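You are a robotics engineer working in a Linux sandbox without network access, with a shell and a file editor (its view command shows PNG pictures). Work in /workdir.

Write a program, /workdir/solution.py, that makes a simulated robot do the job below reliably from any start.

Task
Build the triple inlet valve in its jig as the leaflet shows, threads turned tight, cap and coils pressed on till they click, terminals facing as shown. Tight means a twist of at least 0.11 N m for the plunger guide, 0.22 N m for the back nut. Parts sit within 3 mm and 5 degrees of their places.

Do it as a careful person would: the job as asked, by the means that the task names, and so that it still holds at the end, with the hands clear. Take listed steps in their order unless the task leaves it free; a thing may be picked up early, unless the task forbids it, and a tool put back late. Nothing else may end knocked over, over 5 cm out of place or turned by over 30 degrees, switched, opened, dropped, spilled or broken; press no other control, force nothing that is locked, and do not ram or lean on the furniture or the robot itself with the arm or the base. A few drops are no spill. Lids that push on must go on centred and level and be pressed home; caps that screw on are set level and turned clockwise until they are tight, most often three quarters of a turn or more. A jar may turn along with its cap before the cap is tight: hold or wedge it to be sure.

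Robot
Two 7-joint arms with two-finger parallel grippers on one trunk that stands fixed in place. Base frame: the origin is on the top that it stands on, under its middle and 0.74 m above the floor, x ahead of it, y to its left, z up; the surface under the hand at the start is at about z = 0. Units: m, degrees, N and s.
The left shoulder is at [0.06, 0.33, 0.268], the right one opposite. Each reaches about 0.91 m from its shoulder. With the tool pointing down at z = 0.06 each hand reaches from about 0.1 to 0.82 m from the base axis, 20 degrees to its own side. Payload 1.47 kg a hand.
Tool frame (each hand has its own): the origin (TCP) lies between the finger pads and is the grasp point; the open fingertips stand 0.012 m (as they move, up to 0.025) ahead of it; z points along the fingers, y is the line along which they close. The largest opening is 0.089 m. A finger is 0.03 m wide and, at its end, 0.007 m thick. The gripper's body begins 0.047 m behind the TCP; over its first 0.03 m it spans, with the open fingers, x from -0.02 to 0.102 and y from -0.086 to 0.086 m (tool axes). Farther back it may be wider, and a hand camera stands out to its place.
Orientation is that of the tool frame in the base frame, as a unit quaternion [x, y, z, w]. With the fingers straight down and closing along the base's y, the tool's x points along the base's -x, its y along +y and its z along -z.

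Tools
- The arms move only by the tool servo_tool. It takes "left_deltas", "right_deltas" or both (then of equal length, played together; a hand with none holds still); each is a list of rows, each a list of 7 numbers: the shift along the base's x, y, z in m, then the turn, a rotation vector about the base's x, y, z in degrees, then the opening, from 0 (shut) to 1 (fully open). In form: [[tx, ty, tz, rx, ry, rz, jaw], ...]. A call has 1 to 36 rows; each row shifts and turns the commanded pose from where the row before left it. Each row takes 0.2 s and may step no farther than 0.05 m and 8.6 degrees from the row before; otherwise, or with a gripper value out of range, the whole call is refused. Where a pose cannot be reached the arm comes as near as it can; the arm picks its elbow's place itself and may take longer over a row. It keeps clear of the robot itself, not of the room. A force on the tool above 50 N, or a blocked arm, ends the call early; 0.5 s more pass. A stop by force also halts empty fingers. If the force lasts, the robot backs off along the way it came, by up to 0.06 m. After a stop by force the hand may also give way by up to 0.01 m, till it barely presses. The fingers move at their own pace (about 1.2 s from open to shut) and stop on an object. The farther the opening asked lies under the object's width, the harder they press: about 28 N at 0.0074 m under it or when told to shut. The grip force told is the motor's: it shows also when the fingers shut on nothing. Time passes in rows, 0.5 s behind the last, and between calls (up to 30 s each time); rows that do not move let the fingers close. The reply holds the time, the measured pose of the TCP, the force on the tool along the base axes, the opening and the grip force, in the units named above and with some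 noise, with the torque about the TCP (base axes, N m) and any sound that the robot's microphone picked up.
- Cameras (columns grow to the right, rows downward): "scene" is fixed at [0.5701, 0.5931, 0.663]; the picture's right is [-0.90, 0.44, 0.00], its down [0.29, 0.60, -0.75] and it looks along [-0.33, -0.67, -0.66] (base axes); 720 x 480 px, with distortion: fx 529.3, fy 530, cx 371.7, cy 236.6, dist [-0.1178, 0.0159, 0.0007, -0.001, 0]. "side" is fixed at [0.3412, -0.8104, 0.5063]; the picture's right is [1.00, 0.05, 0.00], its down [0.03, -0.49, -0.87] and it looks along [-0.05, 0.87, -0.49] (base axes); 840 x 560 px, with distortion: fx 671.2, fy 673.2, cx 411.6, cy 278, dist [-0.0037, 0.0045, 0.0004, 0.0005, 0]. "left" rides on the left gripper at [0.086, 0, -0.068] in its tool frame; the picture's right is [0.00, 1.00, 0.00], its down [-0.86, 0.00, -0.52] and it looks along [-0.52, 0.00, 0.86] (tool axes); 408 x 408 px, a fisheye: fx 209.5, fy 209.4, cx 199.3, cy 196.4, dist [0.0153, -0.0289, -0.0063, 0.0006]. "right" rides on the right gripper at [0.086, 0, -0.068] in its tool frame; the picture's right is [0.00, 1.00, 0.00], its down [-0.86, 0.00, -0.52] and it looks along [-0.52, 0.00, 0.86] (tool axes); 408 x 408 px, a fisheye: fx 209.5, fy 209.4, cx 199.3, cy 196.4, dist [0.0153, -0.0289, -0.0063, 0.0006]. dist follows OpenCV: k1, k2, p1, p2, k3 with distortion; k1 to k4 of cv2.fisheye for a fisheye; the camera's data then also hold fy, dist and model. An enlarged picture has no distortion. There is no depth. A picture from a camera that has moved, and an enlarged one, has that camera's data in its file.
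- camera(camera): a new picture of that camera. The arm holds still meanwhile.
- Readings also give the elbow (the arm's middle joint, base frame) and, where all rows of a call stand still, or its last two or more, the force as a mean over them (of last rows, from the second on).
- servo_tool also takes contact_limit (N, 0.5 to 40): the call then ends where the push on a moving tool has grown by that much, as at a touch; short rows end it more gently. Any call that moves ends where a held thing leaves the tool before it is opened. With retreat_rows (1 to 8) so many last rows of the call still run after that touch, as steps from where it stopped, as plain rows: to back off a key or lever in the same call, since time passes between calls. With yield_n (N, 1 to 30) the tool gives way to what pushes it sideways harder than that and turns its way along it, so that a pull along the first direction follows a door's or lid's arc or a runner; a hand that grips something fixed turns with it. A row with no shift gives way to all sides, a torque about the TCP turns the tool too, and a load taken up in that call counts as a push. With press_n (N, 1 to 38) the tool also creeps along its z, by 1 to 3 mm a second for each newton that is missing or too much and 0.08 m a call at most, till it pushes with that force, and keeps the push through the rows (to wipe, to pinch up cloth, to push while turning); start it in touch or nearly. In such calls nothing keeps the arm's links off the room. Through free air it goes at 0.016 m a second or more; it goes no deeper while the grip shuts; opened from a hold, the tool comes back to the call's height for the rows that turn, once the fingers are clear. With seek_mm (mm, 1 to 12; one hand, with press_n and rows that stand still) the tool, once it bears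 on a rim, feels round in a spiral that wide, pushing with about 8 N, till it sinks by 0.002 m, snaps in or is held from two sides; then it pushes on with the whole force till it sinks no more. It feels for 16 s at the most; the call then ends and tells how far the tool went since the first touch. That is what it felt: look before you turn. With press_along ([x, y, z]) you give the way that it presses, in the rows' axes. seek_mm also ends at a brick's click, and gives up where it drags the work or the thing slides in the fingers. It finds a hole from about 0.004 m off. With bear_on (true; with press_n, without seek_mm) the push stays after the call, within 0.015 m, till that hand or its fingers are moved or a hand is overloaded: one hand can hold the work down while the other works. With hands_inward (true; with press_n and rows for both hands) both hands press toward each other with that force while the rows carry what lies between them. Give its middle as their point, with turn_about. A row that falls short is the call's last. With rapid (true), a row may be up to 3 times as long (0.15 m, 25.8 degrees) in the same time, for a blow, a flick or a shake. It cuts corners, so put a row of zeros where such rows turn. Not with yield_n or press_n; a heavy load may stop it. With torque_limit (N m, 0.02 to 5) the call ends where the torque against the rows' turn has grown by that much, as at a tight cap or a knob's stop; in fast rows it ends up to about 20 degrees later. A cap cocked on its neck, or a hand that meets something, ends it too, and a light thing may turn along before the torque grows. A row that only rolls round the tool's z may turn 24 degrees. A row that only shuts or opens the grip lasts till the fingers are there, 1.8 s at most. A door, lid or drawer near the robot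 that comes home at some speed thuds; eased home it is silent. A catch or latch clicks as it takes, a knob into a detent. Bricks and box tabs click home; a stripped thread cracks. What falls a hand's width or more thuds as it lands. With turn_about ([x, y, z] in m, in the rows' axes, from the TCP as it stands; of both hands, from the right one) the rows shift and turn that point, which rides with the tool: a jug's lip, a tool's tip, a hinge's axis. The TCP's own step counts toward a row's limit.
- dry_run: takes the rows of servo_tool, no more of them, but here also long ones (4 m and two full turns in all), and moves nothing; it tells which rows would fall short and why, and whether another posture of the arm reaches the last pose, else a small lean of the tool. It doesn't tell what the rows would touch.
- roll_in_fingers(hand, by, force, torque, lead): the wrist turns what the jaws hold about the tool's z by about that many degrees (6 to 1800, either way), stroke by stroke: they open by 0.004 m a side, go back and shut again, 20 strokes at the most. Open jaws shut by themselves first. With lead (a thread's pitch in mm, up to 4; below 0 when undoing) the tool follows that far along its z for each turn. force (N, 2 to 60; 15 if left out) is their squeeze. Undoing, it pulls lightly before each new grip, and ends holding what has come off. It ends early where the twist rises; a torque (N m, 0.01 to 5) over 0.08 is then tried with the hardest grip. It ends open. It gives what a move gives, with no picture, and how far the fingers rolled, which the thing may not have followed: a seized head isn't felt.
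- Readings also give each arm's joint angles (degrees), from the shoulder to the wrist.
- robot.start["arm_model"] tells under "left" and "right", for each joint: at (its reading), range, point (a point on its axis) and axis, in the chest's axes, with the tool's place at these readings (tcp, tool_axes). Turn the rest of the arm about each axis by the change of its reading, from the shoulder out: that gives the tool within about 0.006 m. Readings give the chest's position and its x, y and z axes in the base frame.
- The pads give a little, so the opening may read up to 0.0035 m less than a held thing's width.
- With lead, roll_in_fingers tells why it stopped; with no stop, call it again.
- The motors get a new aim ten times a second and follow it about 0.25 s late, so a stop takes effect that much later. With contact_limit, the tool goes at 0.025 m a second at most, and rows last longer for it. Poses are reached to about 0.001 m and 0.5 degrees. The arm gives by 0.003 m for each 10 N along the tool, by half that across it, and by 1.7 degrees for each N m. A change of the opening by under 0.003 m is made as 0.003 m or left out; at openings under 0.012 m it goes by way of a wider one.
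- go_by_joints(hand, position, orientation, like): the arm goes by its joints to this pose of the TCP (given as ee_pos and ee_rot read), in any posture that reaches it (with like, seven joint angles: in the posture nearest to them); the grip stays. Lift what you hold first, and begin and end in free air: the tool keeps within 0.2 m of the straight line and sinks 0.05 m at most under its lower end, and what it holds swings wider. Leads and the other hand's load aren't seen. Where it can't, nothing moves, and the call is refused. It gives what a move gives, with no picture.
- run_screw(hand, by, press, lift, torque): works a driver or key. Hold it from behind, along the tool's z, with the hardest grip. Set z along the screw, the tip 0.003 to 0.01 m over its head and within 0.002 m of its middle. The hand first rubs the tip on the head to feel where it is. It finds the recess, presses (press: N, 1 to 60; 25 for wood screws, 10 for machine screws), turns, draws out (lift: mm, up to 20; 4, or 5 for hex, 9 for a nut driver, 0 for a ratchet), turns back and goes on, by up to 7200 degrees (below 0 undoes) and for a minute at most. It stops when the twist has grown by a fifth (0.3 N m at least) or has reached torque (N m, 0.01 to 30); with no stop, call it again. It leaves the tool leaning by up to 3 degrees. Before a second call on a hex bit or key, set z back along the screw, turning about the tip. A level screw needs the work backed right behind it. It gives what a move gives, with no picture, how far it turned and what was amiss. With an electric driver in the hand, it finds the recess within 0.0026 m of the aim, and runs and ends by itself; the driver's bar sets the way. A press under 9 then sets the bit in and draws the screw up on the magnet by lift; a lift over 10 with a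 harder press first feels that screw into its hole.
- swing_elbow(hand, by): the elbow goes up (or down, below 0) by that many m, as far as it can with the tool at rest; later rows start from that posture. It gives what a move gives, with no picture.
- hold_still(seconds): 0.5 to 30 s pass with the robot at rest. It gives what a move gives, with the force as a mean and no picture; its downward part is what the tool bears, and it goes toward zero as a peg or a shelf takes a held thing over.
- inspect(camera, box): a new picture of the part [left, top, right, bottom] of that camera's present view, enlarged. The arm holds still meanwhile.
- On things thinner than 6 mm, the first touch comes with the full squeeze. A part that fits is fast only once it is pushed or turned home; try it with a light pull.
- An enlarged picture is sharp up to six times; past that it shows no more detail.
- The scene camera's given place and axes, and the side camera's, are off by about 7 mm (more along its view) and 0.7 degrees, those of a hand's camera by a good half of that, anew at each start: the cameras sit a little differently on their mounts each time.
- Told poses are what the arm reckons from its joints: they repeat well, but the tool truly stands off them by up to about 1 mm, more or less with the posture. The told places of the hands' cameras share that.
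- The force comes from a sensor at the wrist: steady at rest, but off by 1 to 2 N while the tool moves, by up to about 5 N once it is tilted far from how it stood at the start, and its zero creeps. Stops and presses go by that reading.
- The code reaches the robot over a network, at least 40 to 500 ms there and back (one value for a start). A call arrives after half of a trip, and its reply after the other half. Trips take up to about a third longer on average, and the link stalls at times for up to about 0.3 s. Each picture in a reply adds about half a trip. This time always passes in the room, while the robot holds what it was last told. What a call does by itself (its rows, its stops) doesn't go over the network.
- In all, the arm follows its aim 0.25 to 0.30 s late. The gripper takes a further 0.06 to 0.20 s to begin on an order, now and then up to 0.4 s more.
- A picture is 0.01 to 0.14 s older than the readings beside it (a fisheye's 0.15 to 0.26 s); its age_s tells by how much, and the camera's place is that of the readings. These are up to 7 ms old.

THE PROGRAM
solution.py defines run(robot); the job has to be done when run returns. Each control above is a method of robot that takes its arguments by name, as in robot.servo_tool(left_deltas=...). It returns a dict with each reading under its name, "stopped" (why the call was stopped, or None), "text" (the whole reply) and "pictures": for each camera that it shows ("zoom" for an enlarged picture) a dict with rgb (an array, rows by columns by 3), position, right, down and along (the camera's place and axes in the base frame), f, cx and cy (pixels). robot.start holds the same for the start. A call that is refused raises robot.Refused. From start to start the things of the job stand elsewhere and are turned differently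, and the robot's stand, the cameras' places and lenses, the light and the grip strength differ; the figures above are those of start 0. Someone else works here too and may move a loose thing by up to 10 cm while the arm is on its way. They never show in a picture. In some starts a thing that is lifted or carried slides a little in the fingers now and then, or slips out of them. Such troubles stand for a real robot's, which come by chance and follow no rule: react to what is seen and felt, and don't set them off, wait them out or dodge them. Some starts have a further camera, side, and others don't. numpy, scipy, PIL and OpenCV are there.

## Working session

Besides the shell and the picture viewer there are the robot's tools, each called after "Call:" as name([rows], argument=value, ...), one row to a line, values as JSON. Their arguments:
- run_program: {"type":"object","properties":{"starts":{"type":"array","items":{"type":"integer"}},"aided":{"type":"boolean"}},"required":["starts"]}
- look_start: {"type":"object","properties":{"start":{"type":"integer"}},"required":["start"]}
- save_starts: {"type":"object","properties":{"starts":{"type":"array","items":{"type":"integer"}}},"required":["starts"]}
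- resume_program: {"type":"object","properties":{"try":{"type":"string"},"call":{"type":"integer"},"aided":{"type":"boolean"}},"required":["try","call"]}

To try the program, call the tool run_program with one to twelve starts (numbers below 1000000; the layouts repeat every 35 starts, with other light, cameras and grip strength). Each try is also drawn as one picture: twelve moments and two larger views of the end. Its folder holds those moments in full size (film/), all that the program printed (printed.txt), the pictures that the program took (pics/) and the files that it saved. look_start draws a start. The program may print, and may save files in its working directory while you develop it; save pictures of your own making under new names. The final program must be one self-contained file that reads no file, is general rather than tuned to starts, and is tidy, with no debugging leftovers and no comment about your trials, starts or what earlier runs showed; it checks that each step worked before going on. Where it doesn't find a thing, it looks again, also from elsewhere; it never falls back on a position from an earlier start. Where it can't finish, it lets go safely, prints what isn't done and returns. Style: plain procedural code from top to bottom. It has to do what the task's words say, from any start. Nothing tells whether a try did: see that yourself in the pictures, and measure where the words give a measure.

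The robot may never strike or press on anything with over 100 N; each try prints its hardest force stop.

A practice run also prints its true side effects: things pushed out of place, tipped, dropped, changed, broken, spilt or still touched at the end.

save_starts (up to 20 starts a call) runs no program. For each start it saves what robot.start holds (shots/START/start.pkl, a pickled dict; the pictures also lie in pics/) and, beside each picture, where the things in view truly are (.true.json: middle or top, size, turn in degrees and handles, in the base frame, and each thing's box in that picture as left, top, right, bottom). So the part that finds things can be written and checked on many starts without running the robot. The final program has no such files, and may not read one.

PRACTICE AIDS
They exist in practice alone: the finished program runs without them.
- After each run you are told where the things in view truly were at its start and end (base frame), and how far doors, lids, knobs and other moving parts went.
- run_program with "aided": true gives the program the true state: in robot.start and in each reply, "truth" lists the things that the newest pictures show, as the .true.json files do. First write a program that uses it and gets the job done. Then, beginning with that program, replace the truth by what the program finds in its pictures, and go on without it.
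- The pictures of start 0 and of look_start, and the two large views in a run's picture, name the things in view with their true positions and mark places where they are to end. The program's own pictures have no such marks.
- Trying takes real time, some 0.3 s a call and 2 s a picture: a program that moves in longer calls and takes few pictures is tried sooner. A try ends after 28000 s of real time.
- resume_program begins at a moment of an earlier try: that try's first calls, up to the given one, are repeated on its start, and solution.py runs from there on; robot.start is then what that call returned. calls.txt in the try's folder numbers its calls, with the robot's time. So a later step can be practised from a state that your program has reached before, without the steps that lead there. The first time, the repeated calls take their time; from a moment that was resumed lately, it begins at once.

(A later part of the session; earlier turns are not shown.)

```bash
cd /workdir; cat src/d_search.py; cat src/g_survey.py
```

```text
# ---------------------------------------------------------------- searching the bench

MAP_CORNER, MAP_SIZE, CELL = np.array([-300.0, -900.0]), (1200, 1800), 2
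GROUND = np.stack(np.meshgrid(*[a + np.arange(0, n, CELL) for a, n in zip(MAP_CORNER, MAP_SIZE)], [0], indexing='ij'), -1)[:, :, 0]
SIDE, BACK, LEANING = (1, 0, 0), (0, 0, -1), (0.96, 0, -0.28)
# count: how many the job has; patches: what gives it away, each a radius and the colours at some heights; spin: the yaw
# after which it looks the same (0 if round); rests and odd: its own directions that point up as it lies, or after a fall,
# each a turn of the hand away from one listed before it.
LOOKS = {
    'jig': dict(count=1, patches=[(60, {6: GREY})], spin=360, rests=[UP], odd=[]),
    'body': dict(count=1, patches=[(40, {33: LIGHT})], spin=360, rests=[UP],
                 odd=[(0.93, 0, 0.37), SIDE, (-1, 0, 0), (0.32, 0, -0.947)]
                 + [(x, side * y, z) for x, y, z in ((-0.56, 0.6, 0.57), (-0.61, 0.79, 0), (-0.52, 0.75, -0.41)) for side in (1, -1)]),
    'stand': dict(count=1, patches=[(30, {12: DARK})], spin=180, rests=[UP], odd=[]),
    'bracket': dict(count=1, patches=[(28, {9: BRASS})], spin=180, rests=[UP], odd=[(0, 0.94, 0.34), (0, -0.94, 0.34), BACK, SIDE]),
    'coil': dict(count=3, patches=[(16, {16: BLUE})], spin=360, rests=[UP], odd=[(-1, 0, 0), BACK, (0, 1, 0), (0, -1, 0)]),
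    'cap': dict(count=1, patches=[(15, {15: RED})], spin=0, rests=[UP], odd=[SIDE, BACK]),
    'limiter': dict(count=1, patches=[(9, {10: GREEN})], spin=0, rests=[UP], odd=[SIDE]),
    'nut': dict(count=1, patches=[(20, {7: DARK})], spin=0, rests=[UP], odd=[SIDE, BACK]),
    'guide': dict(count=3, patches=[(15, {15: GREY})], spin=0, rests=[UP, SIDE, LEANING], odd=[]),
    'filter': dict(count=1, patches=[(9, {12: LIGHT})], spin=180, rests=[UP], odd=[SIDE, (0, 1, 0), (0.7, 0.7, 0), (0.7, -0.7, 0)]),
    'diaphragm': dict(count=3, patches=[(10, {6: METAL})], spin=0, rests=[UP], odd=[SIDE, LEANING, BACK]),
    'plunger': dict(count=3, spin=0, rests=[UP, SIDE], odd=[],
                    patches=[(3, {8: METAL, 24: GREY}), (5, {5: GREY}), (3, {8: METAL, 24: METAL}), (5, {9: METAL})]),
}
LIKELY, SURE = 0.56, 0.66
THINGS = []  # all that is known to be on the bench: kind, pose, score and whether it is loose
RECENT = collections.deque(maxlen=10)  # the newest reduced pictures


def middle_of(thing):
    return apply(thing['pose'], MODELS[thing['kind']]['middle'])


def all_of(kind, loose=None):
    return [t for t in THINGS if t['kind'] == kind and loose in (None, t['loose'])]


def forget(thing):
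    THINGS[:] = [t for t in THINGS if t is not thing]


def map_cells(points):
    cells = np.clip(points[..., :2] - MAP_CORNER, 0, np.array(MAP_SIZE) - 1).astype(int)
    return cells[..., 0], cells[..., 1]


def heights_of(things):
    heights = np.zeros(MAP_SIZE, np.float32)
    for thing in things:
        skin = apply(thing['pose'], MODELS[thing['kind']]['skin'])
        np.maximum.at(heights, map_cells(skin), np.float32(skin[:, 2]))
    return heights


def disc(radius):
    return cv2.getStructuringElement(cv2.MORPH_ELLIPSE, (2 * radius + 1, 2 * radius + 1))


def floor_at(point):
    """The height of what a loose thing stands on there: the mat or the jig's plate."""
    for jig in all_of('jig'):
        plate, local = SHAPES['jig'][0], apply(inverse(jig['pose']), point)
        if (local[:2] > plate['low'][:2]).all() and (local[:2] < plate['high'][:2]).all():
            return plate['high'][2]
    return 0.0


def resting(kind, rotation, over):
    """The pose of a thing so turned, with its middle over a point and its lowest point on the floor there."""
    lowest = (MODELS[kind]['rough'] @ rotation[2]).min()
    return pose(np.r_[over[:2] - (rotation @ MODELS[kind]['middle'])[:2], floor_at(over) * (kind != 'jig') - lowest], rotation)


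def rest_turns(kind, up):
    step = np.clip(np.round(300 / MODELS[kind]['radius']), 5, 15)
    tipped = Rotation.align_vectors([UP], [up])[0].as_matrix()
    return [turn(z=yaw) @ tipped for yaw in np.arange(0, (LOOKS[kind]['spin'] or 1) if abs(up[2]) == 1 else 360, step)]


def small_for(kind, pic, point):
    """The picture at the scale that suits a search for this kind of thing."""
    level = round(2 * np.log2(min(1.0, mm_per_pixel(pic, point) * 26 / MODELS[kind]['radius'])))
    small = next((small for rgb, its_level, small in RECENT if rgb is pic['rgb'] and its_level == level), None)
    if small is None:
        small = reduced(pic, 2 ** (level / 2))
        RECENT.append((pic['rgb'], level, small))
    return dict(small, eye=pic['eye'])


def finger_blockers(pic):
    return [(MODELS['finger'], pic['tool'] @ pose((0, side * pic['width'] / 2, tip_ahead(pic['width'])), turn(z=90 - 90 * side)))
            for side in (1, -1)]


def blockers_in(pic, but=None):
    """What may hide a thing in this picture: the hand's own fingers and the other things."""
    return finger_blockers(pic) + [(MODELS[t['kind']], t['pose']) for t in THINGS if t['score'] > LIKELY + 0.04 and t is not but]


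def locate(kind, pic, guess, reach, but=None, slack=(3, 3, 0, 0, 0, 8)):
    """Looks for a thing within reach of a guessed pose; gives a score from 0 to 1 and its pose."""
    model, hidden = MODELS[kind], [blockers_in(pic, but)]
    small = [small_for(kind, pic, apply(guess, model['middle']))]
    if not LOOKS[kind]['spin'] and abs(guess[2, 2]) > 0.9:
        slack = (*slack[:5], 0)
    if reach:
        guess = slide(model, guess, small, reach, hidden)[1]
    T, share, _ = fit(model, guess, [pic], slack, hidden, start=max(1.0, model['radius'] / 15))
    return 0.75 * slide(model, T, small, 0, hidden)[0] + 0.25 * share, T


def tumble(model, T, smalls, hidden):
    """Lets a rough pose tip and rise at random till the pictures agree best, for a thing that leans on another."""
    steps, best = model['radius'] / 20 * np.array(list(itertools.product(range(-3, 4), repeat=3))), 0.0
    for spread in np.r_[0, np.geomspace(14, 2, 70)]:
        middle, spin = apply(T, model['middle']), turn(*DICE.normal(0, spread, 3))
        trial = pose(middle - spin @ middle, spin) @ T
        scores = np.mean([agreement(model, trial, small, blockers, steps) for small, blockers in zip(smalls, hidden)], 0)
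        scores *= abs(apply(trial, model['rough'])[:, 2].min() + steps[:, 2] - 12) < 15
        if scores.max() > best:
            best, T = scores.max(), shifted(trial, steps[scores.argmax()])
    return T


def search(kind, pics, near, reach, odd=False, leaning=False, but=None):
    """The best of all the ways in which a thing of this kind may lie near a point, in one and the same place
    in all the pictures. A mostly hidden finding counts for less."""
    model, found, play = MODELS[kind], [(0.0, pose(near))], max(1.0, MODELS[kind]['radius'] / 20)
    smalls, hidden = [small_for(kind, pic, near) for pic in pics], [blockers_in(pic, but) for pic in pics]

    def judged(T):
        finds = [locate(kind, pic, T, play, but, (play, play, 0, 0, 0, 8)) for pic in pics]
        T = pose(np.mean([T[:3, 3] for _, T in finds], 0), max(finds, key=lambda s: s[0])[1][:3, :3])
        seen = np.mean([unblocked(apply(T, model['rough'][::8]), pic['eye'][:3, 3], h).mean() for pic, h in zip(pics, hidden)])
        return np.mean([score for score, _ in finds]) * min(1, 0.55 + 0.75 * seen), T

    for ups, doubt in ((LOOKS[kind]['rests'], 0.0), (LOOKS[kind]['odd'] if odd else [], 0.02)):
        for up in ups:
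            guesses, within = [resting(kind, R, near) for R in rest_turns(kind, up)], reach
            if len(guesses) > 1:
                tries = sorted((slide(model, T, smalls[:1], reach, [()]) for T in guesses), key=lambda s: -s[0])
                guesses, within = [T for _, T in tries[:3]], 4 * play
            tries = sorted((slide(model, T, smalls, within, hidden) for T in guesses), key=lambda s: -s[0])
            for T in [T for rough, T in tries[:2] if rough > max(0.3, tries[0][0] - 0.04)]:
                score, T = judged(T)
                found.append((score - doubt, T))
    found.sort(key=lambda s: -s[0])
    for T in [T for score, T in found[:3] if leaning and max(0.42, found[0][0] - 0.06) < score]:
        T = tumble(model, T, smalls, hidden)
        found.append((judged(T)[0] - 0.03, T))
    return max(found, key=lambda s: s[0])


def from_above(pic, colour, level, explained=np.zeros((0, 3))):
    """A picture's map of one colour laid onto the ground's grid as if it lay at this level, and what it covers."""
    if 'colours' not in pic:
        pic['colours'] = np.uint8(255 * colour_maps(pic['rgb'])[:, ::2, ::2])
    pixels, covers = project(pic, explained), np.full_like(pic['colours'][colour], 255)
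    covers[tuple(np.round(pixels[in_frame(pic, pixels)] / 2).astype(int).T[::-1])] = 0
    covers = cv2.erode(covers, disc(2))
    lens = np.array([[pic['f'], 0, pic['centre'][0]], [0, pic['f'], pic['centre'][1]], [0, 0, 2]])
    grid = np.array([[0, CELL, MAP_CORNER[0]], [CELL, 0, MAP_CORNER[1]], [0, 0, level], [0, 0, 1]])
    laid = cv2.warpPerspective(np.dstack([pic['colours'][colour] & covers, covers]), lens @ inverse(pic['eye'])[:3] @ grid,
                               GROUND.shape[1::-1], flags=cv2.INTER_LINEAR | cv2.WARP_INVERSE_MAP)
    return np.moveaxis(laid, -1, 0) / np.float32(255)


def leads(kind, pics, on_jig):
    """Unexplained places where the pictures agree on a patch of this kind's colour and size, the likeliest first."""
    explained = np.vstack([apply(t['pose'], MODELS['jig']['points'] if on_jig and t['kind'] == 'jig'
                                 else MODELS[t['kind']]['skin'][::3]) for t in THINGS if t['score'] > LIKELY + 0.04])
    found = []
    for radius, colours in LOOKS[kind]['patches']:
        contrast = np.float32(MAP['bench'])
        for level, colour in colours.items():
            total, views = sum(from_above(pic, colour, level, explained) for pic in pics)
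            near, wide = [cv2.GaussianBlur(total, (0, 0), spread / CELL) / (cv2.GaussianBlur(views, (0, 0), spread / CELL) + 0.5)
                          for spread in (0.6 * radius, 2 * radius + 8)]
            contrast = np.minimum(contrast, near - wide)
        peaks = (contrast == ndimage.maximum_filter(contrast, radius + 6)) & (contrast > 0.02)
        found += enumerate(GROUND[peaks][np.argsort(-contrast[peaks])] + min(colours) * UP)
    places = np.array([at for _, at in sorted(found, key=lambda f: f[0])][:100])
    return [at for k, at in enumerate(places) if (norm((places[:k] - at)[:, :2], axis=1) > 5).all()]


def views_of(kind, at, pics):
    """The pictures that show a place best: whole, unhidden and from some 25 degrees off the vertical."""
    ring = at + MODELS[kind]['radius'] * 0.7 * np.array([(0, 0, 0), (1, 0, 0), (-1, 0, 0), (0, 1, 0), (0, -1, 0)])
    rated = [(in_frame(pic, project(pic, 1.7 * ring - 0.7 * at)).mean() + unblocked(ring + 3 * UP, pic['eye'][:3, 3], blockers_in(pic)).mean()
              - abs(unit(pic['eye'][:3, 3] - at)[2] - 0.9), pic) for pic in pics if in_frame(pic, project(pic, at), 8)]
    rated.sort(key=lambda r: -r[0])
    return [pic for rating, pic in rated[:5 if kind == 'plunger' else 3] if rating > max(1.3, rated[0][0] - 0.3)]


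def sightings(kind, pics, odd):
    """The score and the pose of what lies at each lead that is not yet known to be a thing of this kind."""
    radius = MODELS[kind]['radius']
    usable = [pic for pic in pics if ('large' if radius > 50 else 'small') in pic['suits']]
    for at in leads(kind, usable, odd or kind == 'plunger')[:7 + 7 * LOOKS[kind]['count']]:
        views = views_of(kind, at, usable)
        if views and all(norm((middle_of(t) - at)[:2]) > 0.8 * radius for t in all_of(kind)):
            score, T = search(kind, views, at, min(0.8 * radius, 30), odd, odd and radius > 30)
            middle = apply(T, MODELS[kind]['middle'])
            if 0.48 < score < SURE and not (odd and radius > 50):
                views = sorted(views_of(kind, middle, usable) or views, key=lambda pic, first=views[0]: pic is first)
                score, T = max((score, T), search(kind, views, middle, 0.4 * radius, odd), key=lambda s: s[0])
            yield dict(kind=kind, score=score, pose=T, loose=kind not in ('jig', 'stand'))


def add_finding(new):
    """Keeps the better one where two findings claim the same place."""
    rivals = [t for t in THINGS if (t['loose'] and new['loose'] or t['kind'] == new['kind'])
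              and norm((middle_of(t) - middle_of(new))[:2]) < 0.8 * min(MODELS[k['kind']]['radius'] for k in (new, t))]
    if new['score'] > LIKELY and all(t['score'] < min(new['score'], SURE + 0.04) and t['loose'] == new['loose'] for t in rivals):
        for rival in rivals:
            forget(rival)
        THINGS.append(new)


def find_things(pics, kinds):
    """Adds what the pictures show of these kinds, up to the number that the job has."""
    for kind in kinds:
        count = LOOKS[kind]['count']
        for new in sightings(kind, pics, False):
            add_finding(new)
            if sum(t['score'] > SURE for t in all_of(kind)) >= count:
                break
        for extra in sorted(all_of(kind), key=lambda t: -t['score'])[count:]:
            forget(extra)

# ---------------------------------------------------------------- the first look round

def covered(hand, T, cells):
    """Which of these points of the ground the tiles show from a tool pose."""
    eye = T @ ARM[hand]['mount']
    q, sight = apply(inverse(eye), cells), eye[:2, 3] - cells[:, :2]
    seen = (abs(q[:, 0]) < 0.5 * q[:, 2]) & (q[:, 1] > -0.72 * q[:, 2]) & (q[:, 1] < 0.24 * q[:, 2])
    for post in POSTS:
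        along = np.clip(((post - cells[:, :2]) * sight).sum(1) / (sight * sight).sum(1), 0, 1)
        seen &= norm(cells[:, :2] + along[:, None] * sight - post, axis=1) > 55
    return seen


def survey(around, reach):
    """Pictures the mat within reach of a point from above, each place twice, from stations drawn afresh."""
    pics, cells = [], GROUND[::12, ::12].reshape(-1, 3)
    cells = cells[norm((cells - around)[:, :2], axis=1) < reach]
    wanted, hands = np.ones(len(cells)), HANDS if around[1] >= 0 else HANDS[::-1]
    for hand in hands:
        park(other(hand))
        set_opening(hand, FULL_OPENING)
        spots = [from_stance(hand, v) for v in DICE.uniform((-145, 200, TRAVEL_HEIGHT, -130, 0), (145, 680, TRAVEL_HEIGHT, 130, 0), (700, 5))]
        sights = np.array([covered(hand, T, cells) for T in spots], float)
        mine = (cells[:, 1] * SIDE_OF[hand] > -60) | (hand == hands[-1] or reach < 300)
        for _ in range(40):
            on_mat = ndimage.maximum_filter(MAP['bare'], 15) & MAP['bench']
            worth = sights @ (wanted * mine * on_mat[tuple(np.array(map_cells(cells)) // CELL)])
            effort = [norm((stance(hand, T) - stance(hand, ARM[hand]['pose'])) * (1, 0.2, 0, 0.5, 0)) for T in spots]
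            order = np.argsort(-worth / (np.array(effort) + 150))
            k = next((k for k in order[:150] if worth[k] > min(12, 0.1 * len(cells)) and way_round(hand, [spots[k]])), None)
            if k is None:
                break
            way = way_to(hand, spots[k])
            if way:
                follow(hand, way, 2)
                pics += tiles(hand)
                wanted = np.where(sights[k] > 0, np.where(wanted == 1, 0.3, 0), wanted)
                note_ground(pics[-5:])
                map_clutter()
            sights[k] = 0
    return pics


def calibrate(hand):
    """Finds how the camera really sits on the hand, from views of the jig from several sides."""
    jig, arm, model = all_of('jig')[0], ARM[hand], MODELS['jig']
    aim = apply(jig['pose'], (15, 0, 20))
    park(other(hand))
    set_opening(hand, FULL_OPENING)
    pics = []
    for twist, lean, distance in ((135, 0, 215), (90, 25, 230), (45, 0, 200), (0, -12, 215), (0, 25, 200),
                                  (-45, 0, 240), (-90, 25, 200), (-90, 0, 215), (-135, 0, 215)):
        spot = raised(hand, viewpoint(hand, aim, bearing_of(hand, aim) + twist * SIDE_OF[hand], lean, distance))
        way = comfortable(hand, spot) and way_to(hand, spot)
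        if way:
            follow(hand, way, 3)
            pics.append(close_up(hand, aim, 95, suits=('large', 'small')))
    if len(pics) < 4:
        raise Setback('the %s hand cannot look at the jig' % hand)
    T, told = jig['pose'], arm['mount']
    for first in (True, False, False):
        views = []
        for pic in pics:
            pic['eye'], hidden = pic['tool'] @ arm['mount'], finger_blockers(pic)
            own = locate('jig', pic, T, 20, jig, (8, 8, 8, 0.5, 0.5, 2))[1] if first else T
            views += [(pic, *m) for m in fit(model, own, [pic], (2, 2, 2, 0.5, 0.5, 0.5), [hidden])[2]]

        def misses(x):
            mount, place = arm['mount'] @ pose(x[:3], turn(*x[3:6])), T @ pose(x[6:9], turn(z=x[9]))
            return np.concatenate([((project(dict(pic, eye=pic['tool'] @ mount), apply(place, points)) - pixels)
                                    * normals).sum(1) * weights for pic, points, pixels, normals, weights in views])

        x = least_squares(misses, np.zeros(10), loss='soft_l1', f_scale=0.5).x
        arm['mount'], T = arm['mount'] @ pose(x[:3], turn(*x[3:6])), T @ pose(x[6:9], turn(z=x[9]))
    if np.median(abs(misses(np.zeros(10)))) > 0.5:
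        arm['mount'] = told
        forget(jig)
        raise Setback('the %s camera does not make out the jig' % hand)
    jig['pose'], arm['calibrated'] = T, True
    MAP['pictures'] += pics



# ---------------------------------------------------------------- looking again

def views_round(thing):
    """Close pictures of a thing from up to three sides, those first that nothing stands before."""
    middle, model, pics = middle_of(thing), MODELS[thing['kind']], []
    points, others = apply(thing['pose'], model['rough'][::8]), [(MODELS[t['kind']], t['pose']) for t in THINGS if t is not thing]
    map_room()
    for leans, hand in itertools.product(((0,), (-20, 20, -35)), sorted(HANDS, key=lambda hand: abs(norm(middle[:2] - SHOULDER[hand]) - 380))):
        spots = [raised(hand, viewpoint(hand, middle, bearing_of(hand, middle) + twist, lean, 150 + model['radius']))
                 for lean in leans for twist in (-110, 0, 110, 55, -55, -155, 155)]
        eyes = [(T @ ARM[hand]['mount'])[:3, 3] for T in spots]
        for spot, eye in sorted(zip(spots, eyes), key=lambda view: round(-3 * unblocked(points, view[1], others).mean())):
            if (len(pics) < 3 and comfortable(hand, spot) and norm(eye - middle) < 240 + model['radius']
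                    and all(norm(eye - pic['eye'][:3, 3]) > 50 for pic in pics)):
                park(other(hand))
                way = way_to(hand, spot, width=FULL_OPENING)
                if way:
                    set_opening(hand, FULL_OPENING)
                    follow(hand, way, 3)
                    pics.append(close_up(hand, middle, model['radius'] + 35))
    return pics


def settled(kind, T):
    """A pose that is close to one of the thing's rests is taken for that rest."""
    model = MODELS[kind]
    up = max(unit(np.array(LOOKS[kind]['rests'] + LOOKS[kind]['odd'], float)), key=lambda up: up @ T[2, :3])
    rest = resting(kind, Rotation.align_vectors([UP], [T[:3, :3] @ up])[0].as_matrix() @ T[:3, :3], apply(T, model['middle']))
    return rest if norm(apply(rest, model['rough']) - apply(T, model['rough']), axis=1).max() < 2.5 else T


def examine(thing):
    """Finds how a thing lies that may have fallen; if it is not there at all, forgets it and gives False."""
    kind, model, pics = thing['kind'], MODELS[thing['kind']], views_round(thing)
    score, share, hidden = 0, 0, [blockers_in(pic, thing) for pic in pics]
    if pics:
        score, T = search(kind, pics, middle_of(thing), 25, True, True, thing)
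        twin = T @ pose(model['middle'], turn(x=180)) @ pose(-model['middle'])
        fits = [fit(model, guess, pics, (3, 3, 3, 5, 5, 5), hidden, start=max(1.0, model['radius'] / 20)) for guess in (T, twin)]
        T, share, _ = max(fits, key=lambda f: (f[1] - 0.35) * sum(len(points) for points, *_ in f[2]))
    if score + share / 2 < 0.76:
        MAP['empty'].append((kind, middle_of(thing)))
        forget(thing)
        return False
    thing.update(pose=settled(kind, T), score=SURE + 0.05, fallen=False, examined=True)
    return True


def missing():
    return [kind for kind in LOOKS if kind != 'stand' and len(all_of(kind)) < LOOKS[kind]['count']]


def follow_leads(pics, around, reach):
    """Searches pictures for all that is missing, however it may lie, and examines the likeliest places."""
    taken = cv2.dilate(heights_of(THINGS), disc(1))
    for kind in missing():
        found = []
        for new in sightings(kind, pics, True):
            middle = middle_of(new)
            seen_empty = any(k == kind and norm((at - middle)[:2]) < 12 for k, at in MAP['empty'])
            if new['score'] > (LIKELY + 0.04 if seen_empty else 0.5) and middle[2] > taken[map_cells(middle)] - 3:
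                found.append(new)
            if sum(t['score'] > 0.72 for t in found) + len(all_of(kind)) >= LOOKS[kind]['count']:
                break
        examined = []
        for new in sorted(found, key=lambda t: 0.1 * norm(middle_of(t) - around) / reach - t['score']):
            if kind in missing() and len(examined) < 6 and all(norm(middle_of(new) - middle_of(t)) > 15 for t in examined):
                THINGS.append(new)
                examined.append(new)
                if examine(new) and any(t is not new and norm(middle_of(new) - middle_of(t)) < 7 for t in THINGS):
                    forget(new)
    map_clutter()


def look_again(around, reach):
    follow_leads(survey(around, reach), around, reach)
```

```bash
cd /workdir; cat src/b_shapes.py | sed -n 1,200p; cat dev/st.py; cat dev/pl4.py; ls runs | tail -20
```

```text
# ---------------------------------------------------------------- shapes of the things

AIR, DARK, GREY, LIGHT, RED, GREEN, BLUE, BRASS, METAL, PAPER = range(10)


def lathe(colour, outline, x=0.0, y=0.0):
    """A turned solid: its closed outline as (height, radius), running up the outside."""
    return dict(colour=colour, outline=np.array(outline, float), axis=np.array([x, y, 0.0]))


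def rod(colour, z0, z1, r, x=0.0, y=0.0):
    return lathe(colour, [(z0, 0), (z0, r), (z1, r), (z1, 0)], x, y)


def block(colour, xs, ys, zs):
    return dict(colour=colour, low=np.array([xs[0], ys[0], zs[0]], float),
                high=np.array([xs[1], ys[1], zs[1]], float))


CUPS = (-50.0, 0.0, 50.0)
INLET = 55.0
CUP_OUTLINE = [(0, 0), (0, 5), (1, 6), (22, 6), (22, 14.2), (23, 15.1), (34, 15.1), (34, 11.6), (41.9, 11.5),
               (41.8, 9.5), (36.2, 9.5), (36.2, 0)]
NECK_OUTLINE = [(44, 9.4), (44, 12.8), (52.9, 12.5), (61.5, 12.6), (61.7, 9.45)]
SHAPES = {
    'jig': [block(GREY, (-39.7, 84.6), (-99.6, 99.6), (0, 5.7)), block(GREY, (-14.1, 14.1), (-68, 68), (6, 30)),
            rod(GREY, 6, 30, 12, INLET), rod(AIR, 6, 29.2, 4.4, INLET), rod(AIR, 29.2, 30, 5.2, INLET)]
           + [rod(AIR, 7, 30, 6.3, 0, y) for y in CUPS],
    'stand': [block(DARK, (-18, 18), (-60, 60), (0, 12))] + [rod(AIR, 2, 12, 4.5, 0, y) for y in (-40, 0, 40)],
    'body': [lathe(LIGHT, CUP_OUTLINE, 0, y) for y in CUPS] + [rod(DARK, 35.7, 36.5, 2.85, 0, y) for y in CUPS]
            + [block(LIGHT, (-6.9, 6.9), (-50, 50), (23.3, 33)), block(LIGHT, (0, INLET), (-7.9, 7.9), (23.3, 33)),
               block(LIGHT, (INLET - 14.9, INLET + 14.9), (-14.9, 14.9), (22.5, 44)), rod(LIGHT, 0, 22.5, 4, INLET),
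               lathe(LIGHT, NECK_OUTLINE, INLET)],
    'bracket': [block(BRASS, (-17.95, 17.95), (-39.95, 39.95), (7, 9)), block(BRASS, (-18, -16.1), (-40, 40), (0, 7)),
                block(BRASS, (16.1, 18), (-40, 40), (0, 7)), rod(AIR, 7, 9, 13.6),
                rod(AIR, 7, 9, 2.5, 0, -31), rod(AIR, 7, 9, 2.5, 0, 31)],
    'nut': [lathe(DARK, [(0, 14.7), (0, 18.7), (9.3, 18.7), (9.3, 13.5), (1.2, 13.5)])],
    'limiter': [lathe(GREEN, [(0, 0), (0, 8), (1.2, 9.1), (10, 9.1), (11, 8), (11, 0)]),
                rod(DARK, 10.5, 11.1, 4.5), rod(DARK, 0, 0.5, 4.5)],
    'filter': [lathe(LIGHT, [(0, 0), (0, 7.4), (2, 9), (14, 9), (14, 0)]),
               block(LIGHT, (-6.4, 6.4), (-1.5, 1.5), (14, 23))],
    'cap': [lathe(RED, [(0, 13), (0, 15.5), (17, 15.5), (18, 14.6), (18, 0), (16, 0), (16, 13)])],
    'diaphragm': [lathe(DARK, [(0, 0), (0, 8.2), (1.2, 9.05), (4.3, 9.05), (5.2, 8), (5.2, 0)]),
                  lathe(LIGHT, [(5.2, 0), (5.2, 6.5), (13, 6.5), (12.8, 4.3), (6.8, 4.3), (6.8, 0)])],
    'plunger': [lathe(METAL, [(0, 0), (0, 3), (1, 4), (21, 4), (21, 0)]), rod(DARK, 1, 3.1, 4),
                lathe(GREY, [(21, 0), (21, 4), (22, 2.9), (22, 2.5), (29.6, 2.5), (29.6, 0)])],
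    'guide': [lathe(GREY, [(0, 13.1), (0, 15.3), (16.3, 15.4), (18, 14.5), (18, 6.45), (45.8, 6.5), (47, 5.2),
                           (47, 0), (44, 0), (44, 4.5), (16, 4.5), (16, 6.8), (9, 6.8), (9, 12.5), (0.8, 12.4)])],
    'coil': [block(BLUE, (-14.9, 14.8), (-14, 14), (2, 24.8)), block(METAL, (-12, 12), (-15.5, 15.5), (0, 26.5)),
             block(BLUE, (-19.9, -14.9), (-8.8, 8.8), (10.3, 23.4)), rod(AIR, 0, 26.5, 7.1)]
            + [block(BRASS, (-28, -19.9), (y - 0.4, y + 0.4), (13.4, 19.8)) for y in (-4, 4)],
    'column': [rod(LIGHT, 0, 11, 64), rod(LIGHT, 0, 320, 48), block(LIGHT, (-110, 0), (-16, 16), (0, 70))],
    'mast': [rod(GREY, 0, 48, 51), block(DARK, (-35, 35), (-36, 36), (0, 88))],
    'boom': [block(DARK, (-90, 73), (-28, 28), (88, 107)), rod(DARK, 88, 118, 31, -90)]
            + [block(DARK, (-45 - 20 * k, 15 - 20 * k), (-19, 19), (107 + 77 * k, 184 + 77 * k)) for k in range(5)],
    'finger': [block(DARK, (-15.5, 15.5), (0.4, 7), (-41, 0)), block(DARK, (-9, 9), (7, 13.5), (-55, -8)),
               block(DARK, (-15.5, 15.5), (3, 24), (-60, -38)), block(DARK, (-14, 14), (12, 50), (-80, -52))],
}


def edges_of_lathe(solid, step):
    """Rows of (point, normal of one face, normal of the other, is it a crease)."""
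    outline, rows = solid['outline'], []
    sides = np.roll(outline, -1, 0) - outline
    faces = unit(np.c_[-sides[:, 1], sides[:, 0] * (-1 if solid['colour'] == AIR else 1)])

    def swept(zr, angles):
        return np.c_[zr[1] * np.cos(angles), zr[1] * np.sin(angles), np.full(len(angles), zr[0])]

    for k, corner in enumerate(outline):
        if corner[1] > 0:
            a = np.linspace(0, 2 * np.pi, max(20, int(6.3 * corner[1] / step)), endpoint=False)
            rows.append(np.c_[swept(corner, a) + solid['axis'], swept(faces[k - 1], a), swept(faces[k], a),
                              np.ones(len(a))])
        if corner[1] > 0 and faces[k, 1] > 0.9 and sides[k, 0] > 1.5:
            a, count = np.radians(np.arange(0, 360, 6.0)), int(sides[k, 0] / step) + 1
            for t in (np.arange(count) + 0.5) / count:
                rows.append(np.c_[swept(corner + t * sides[k], a) + solid['axis'], swept(faces[k], a - np.pi / 60),
                                  swept(faces[k], a + np.pi / 60), np.zeros(len(a))])
    return np.vstack(rows)


def edges_of_block(solid, step):
    ends, rows = (solid['low'], solid['high']), []
    for along, b, c in ((0, 1, 2), (1, 2, 0), (2, 0, 1)):
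        count = int((ends[1][along] - ends[0][along]) / step) + 1
        for i, j in ((0, 0), (0, 1), (1, 0), (1, 1)):
            row = np.zeros((count, 10))
            row[:, along] = np.interp(np.arange(count) + 0.5, [0, count], [ends[0][along], ends[1][along]])
            row[:, b], row[:, c], row[:, 3 + b], row[:, 6 + c], row[:, 9] = ends[i][b], ends[j][c], 2 * i - 1, 2 * j - 1, 1
            rows.append(row)
    return np.vstack(rows)


def make_model(solids):
    """Edge points for fitting, a voxel grid of colours for casting rays, and surface points for clearances."""
    def edges(step):
        return np.vstack([(edges_of_lathe if 'outline' in s else edges_of_block)(s, step) for s in solids])

    rough = edges(3.0)[:, :3]
    low, high = rough.min(0), rough.max(0)
    cell = max(0.3, norm(high - low) / 250)
    rows = edges(max(0.8, norm(high - low) / 80))
    x, y, z = np.ix_(*[np.arange(a - 1.5 * cell, b + 2 * cell, cell) for a, b in zip(low, high)])
    grid = np.zeros((x.size, y.size, z.size), np.uint8)
    for s in solids:
        if 'outline' in s:
            section, zoom = np.zeros((800, 800), bool), 790 / s['outline'].max()
            cv2.fillPoly(section.view(np.uint8), [np.int32(s['outline'][:, ::-1] * zoom)], 1)
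            r = np.hypot(x - s['axis'][0], y - s['axis'][1])
            inside = (z >= 0) & section[np.int32(np.clip(z * zoom, 0, 799)), np.int32(np.minimum(r * zoom, 799))]
        else:
            inside = ((x >= s['low'][0]) & (x <= s['high'][0]) & (y >= s['low'][1]) & (y <= s['high'][1])
                      & (z >= s['low'][2]) & (z <= s['high'][2]))
        grid[inside] = s['colour']
    middle, stride = (low + high) / 2, max(1, int(0.9 / cell))
    filled = grid[::stride, ::stride, ::stride] > 0
    skin = np.argwhere(filled & ~ndimage.binary_erosion(filled)) * stride * cell + low - 1.5 * cell
    return dict(points=rows[:, :3], n1=rows[:, 3:6], n2=rows[:, 6:9], crease=rows[:, 9] > 0, grid=grid, cell=cell,
                corner=low - 2 * cell, middle=middle, radius=norm(rows[:, :3] - middle, axis=1).max(),
                rough=rough[::max(1, len(rough) // 600)], skin=skin)


MODELS = {kind: make_model(solids) for kind, solids in SHAPES.items()}


def colour_at(model, points):
    index = np.clip((points - model['corner']) / model['cell'], 0, np.array(model['grid'].shape) - 1).astype(int)
    return model['grid'][index[..., 0], index[..., 1], index[..., 2]]


def cast(model, starts, directions):
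    """The colour that each ray meets first; all in the model's own frame."""
    middle = ((model['middle'] - starts) * directions).sum(-1)
    t = np.maximum(middle - model['radius'], 0)[:, None] + np.arange(0, 2 * model['radius'], 2.5 * model['cell'])
    met = colour_at(model, starts[..., None, :] + t[..., None] * directions[:, None])
    return met[np.arange(len(met)), (met > 0).argmax(1)]

exec(open('/workdir/dev/lib.py').read())
import zlib,base64
def load_state(run,n):
    s=pickle.loads(zlib.decompress(base64.b85decode(open(sorted(glob.glob(f'/workdir/runs/{run}*'))[0]+f'/state_{n}.txt').read().split(' ',1)[1])))
    THINGS[:]=s['things']; MAP.update(s['map'])
    for h in HANDS: ARM[h].update(dict(failed=[]),**s['arm'][h])
    map_clutter()
exec(open('/workdir/dev/test_find.py').read().split("if __name__")[0])
for run in sys.argv[1:]:
    s=int(run.split('start')[1]); D,pics=survey_pics(run); THINGS[:]=[t for t in D['things'] if t['kind']!='plunger']
    MAP.clear(); MAP.update(D['map']); tp=true_pl(s)
    usable=[p for p in pics if 'small' in p['suits']]
    L=leads('plunger',usable,True)
    print(run,len(L),'ranks',[min([k for k,a in enumerate(L) if norm((a-t)[:2])<8]+[999]) for t in tp],'found',[(middle_of(t)[:2].round().tolist(),round(float(t['score']),2)) for t in D['things'] if t['kind']=='plunger'])
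    for t in tp:
        v=views_of('plunger',t*(1,1,0)+8*UP,usable); sc,T=search('plunger',v,t,8)
        print('   true',t.round(),len(v),'%.2f'%sc,'up %.1f'%T[2,2],[round(locate('plunger',p,resting('plunger',np.eye(3),t),2)[0],2) for p in v],[round(float(np.degrees(np.arccos(unit(p['eye'][:3,3]-t)[2])))) for p in v],flush=True)
034_start3
034_start4
034_start5
034_start6
035_start12
035_start13
035_start14
035_start17
035_start18
035_start20
035_start22
035_start7
036_start19
036_start21
036_start23
036_start24
036_start25
036_start26
036_start27
036_start28
```

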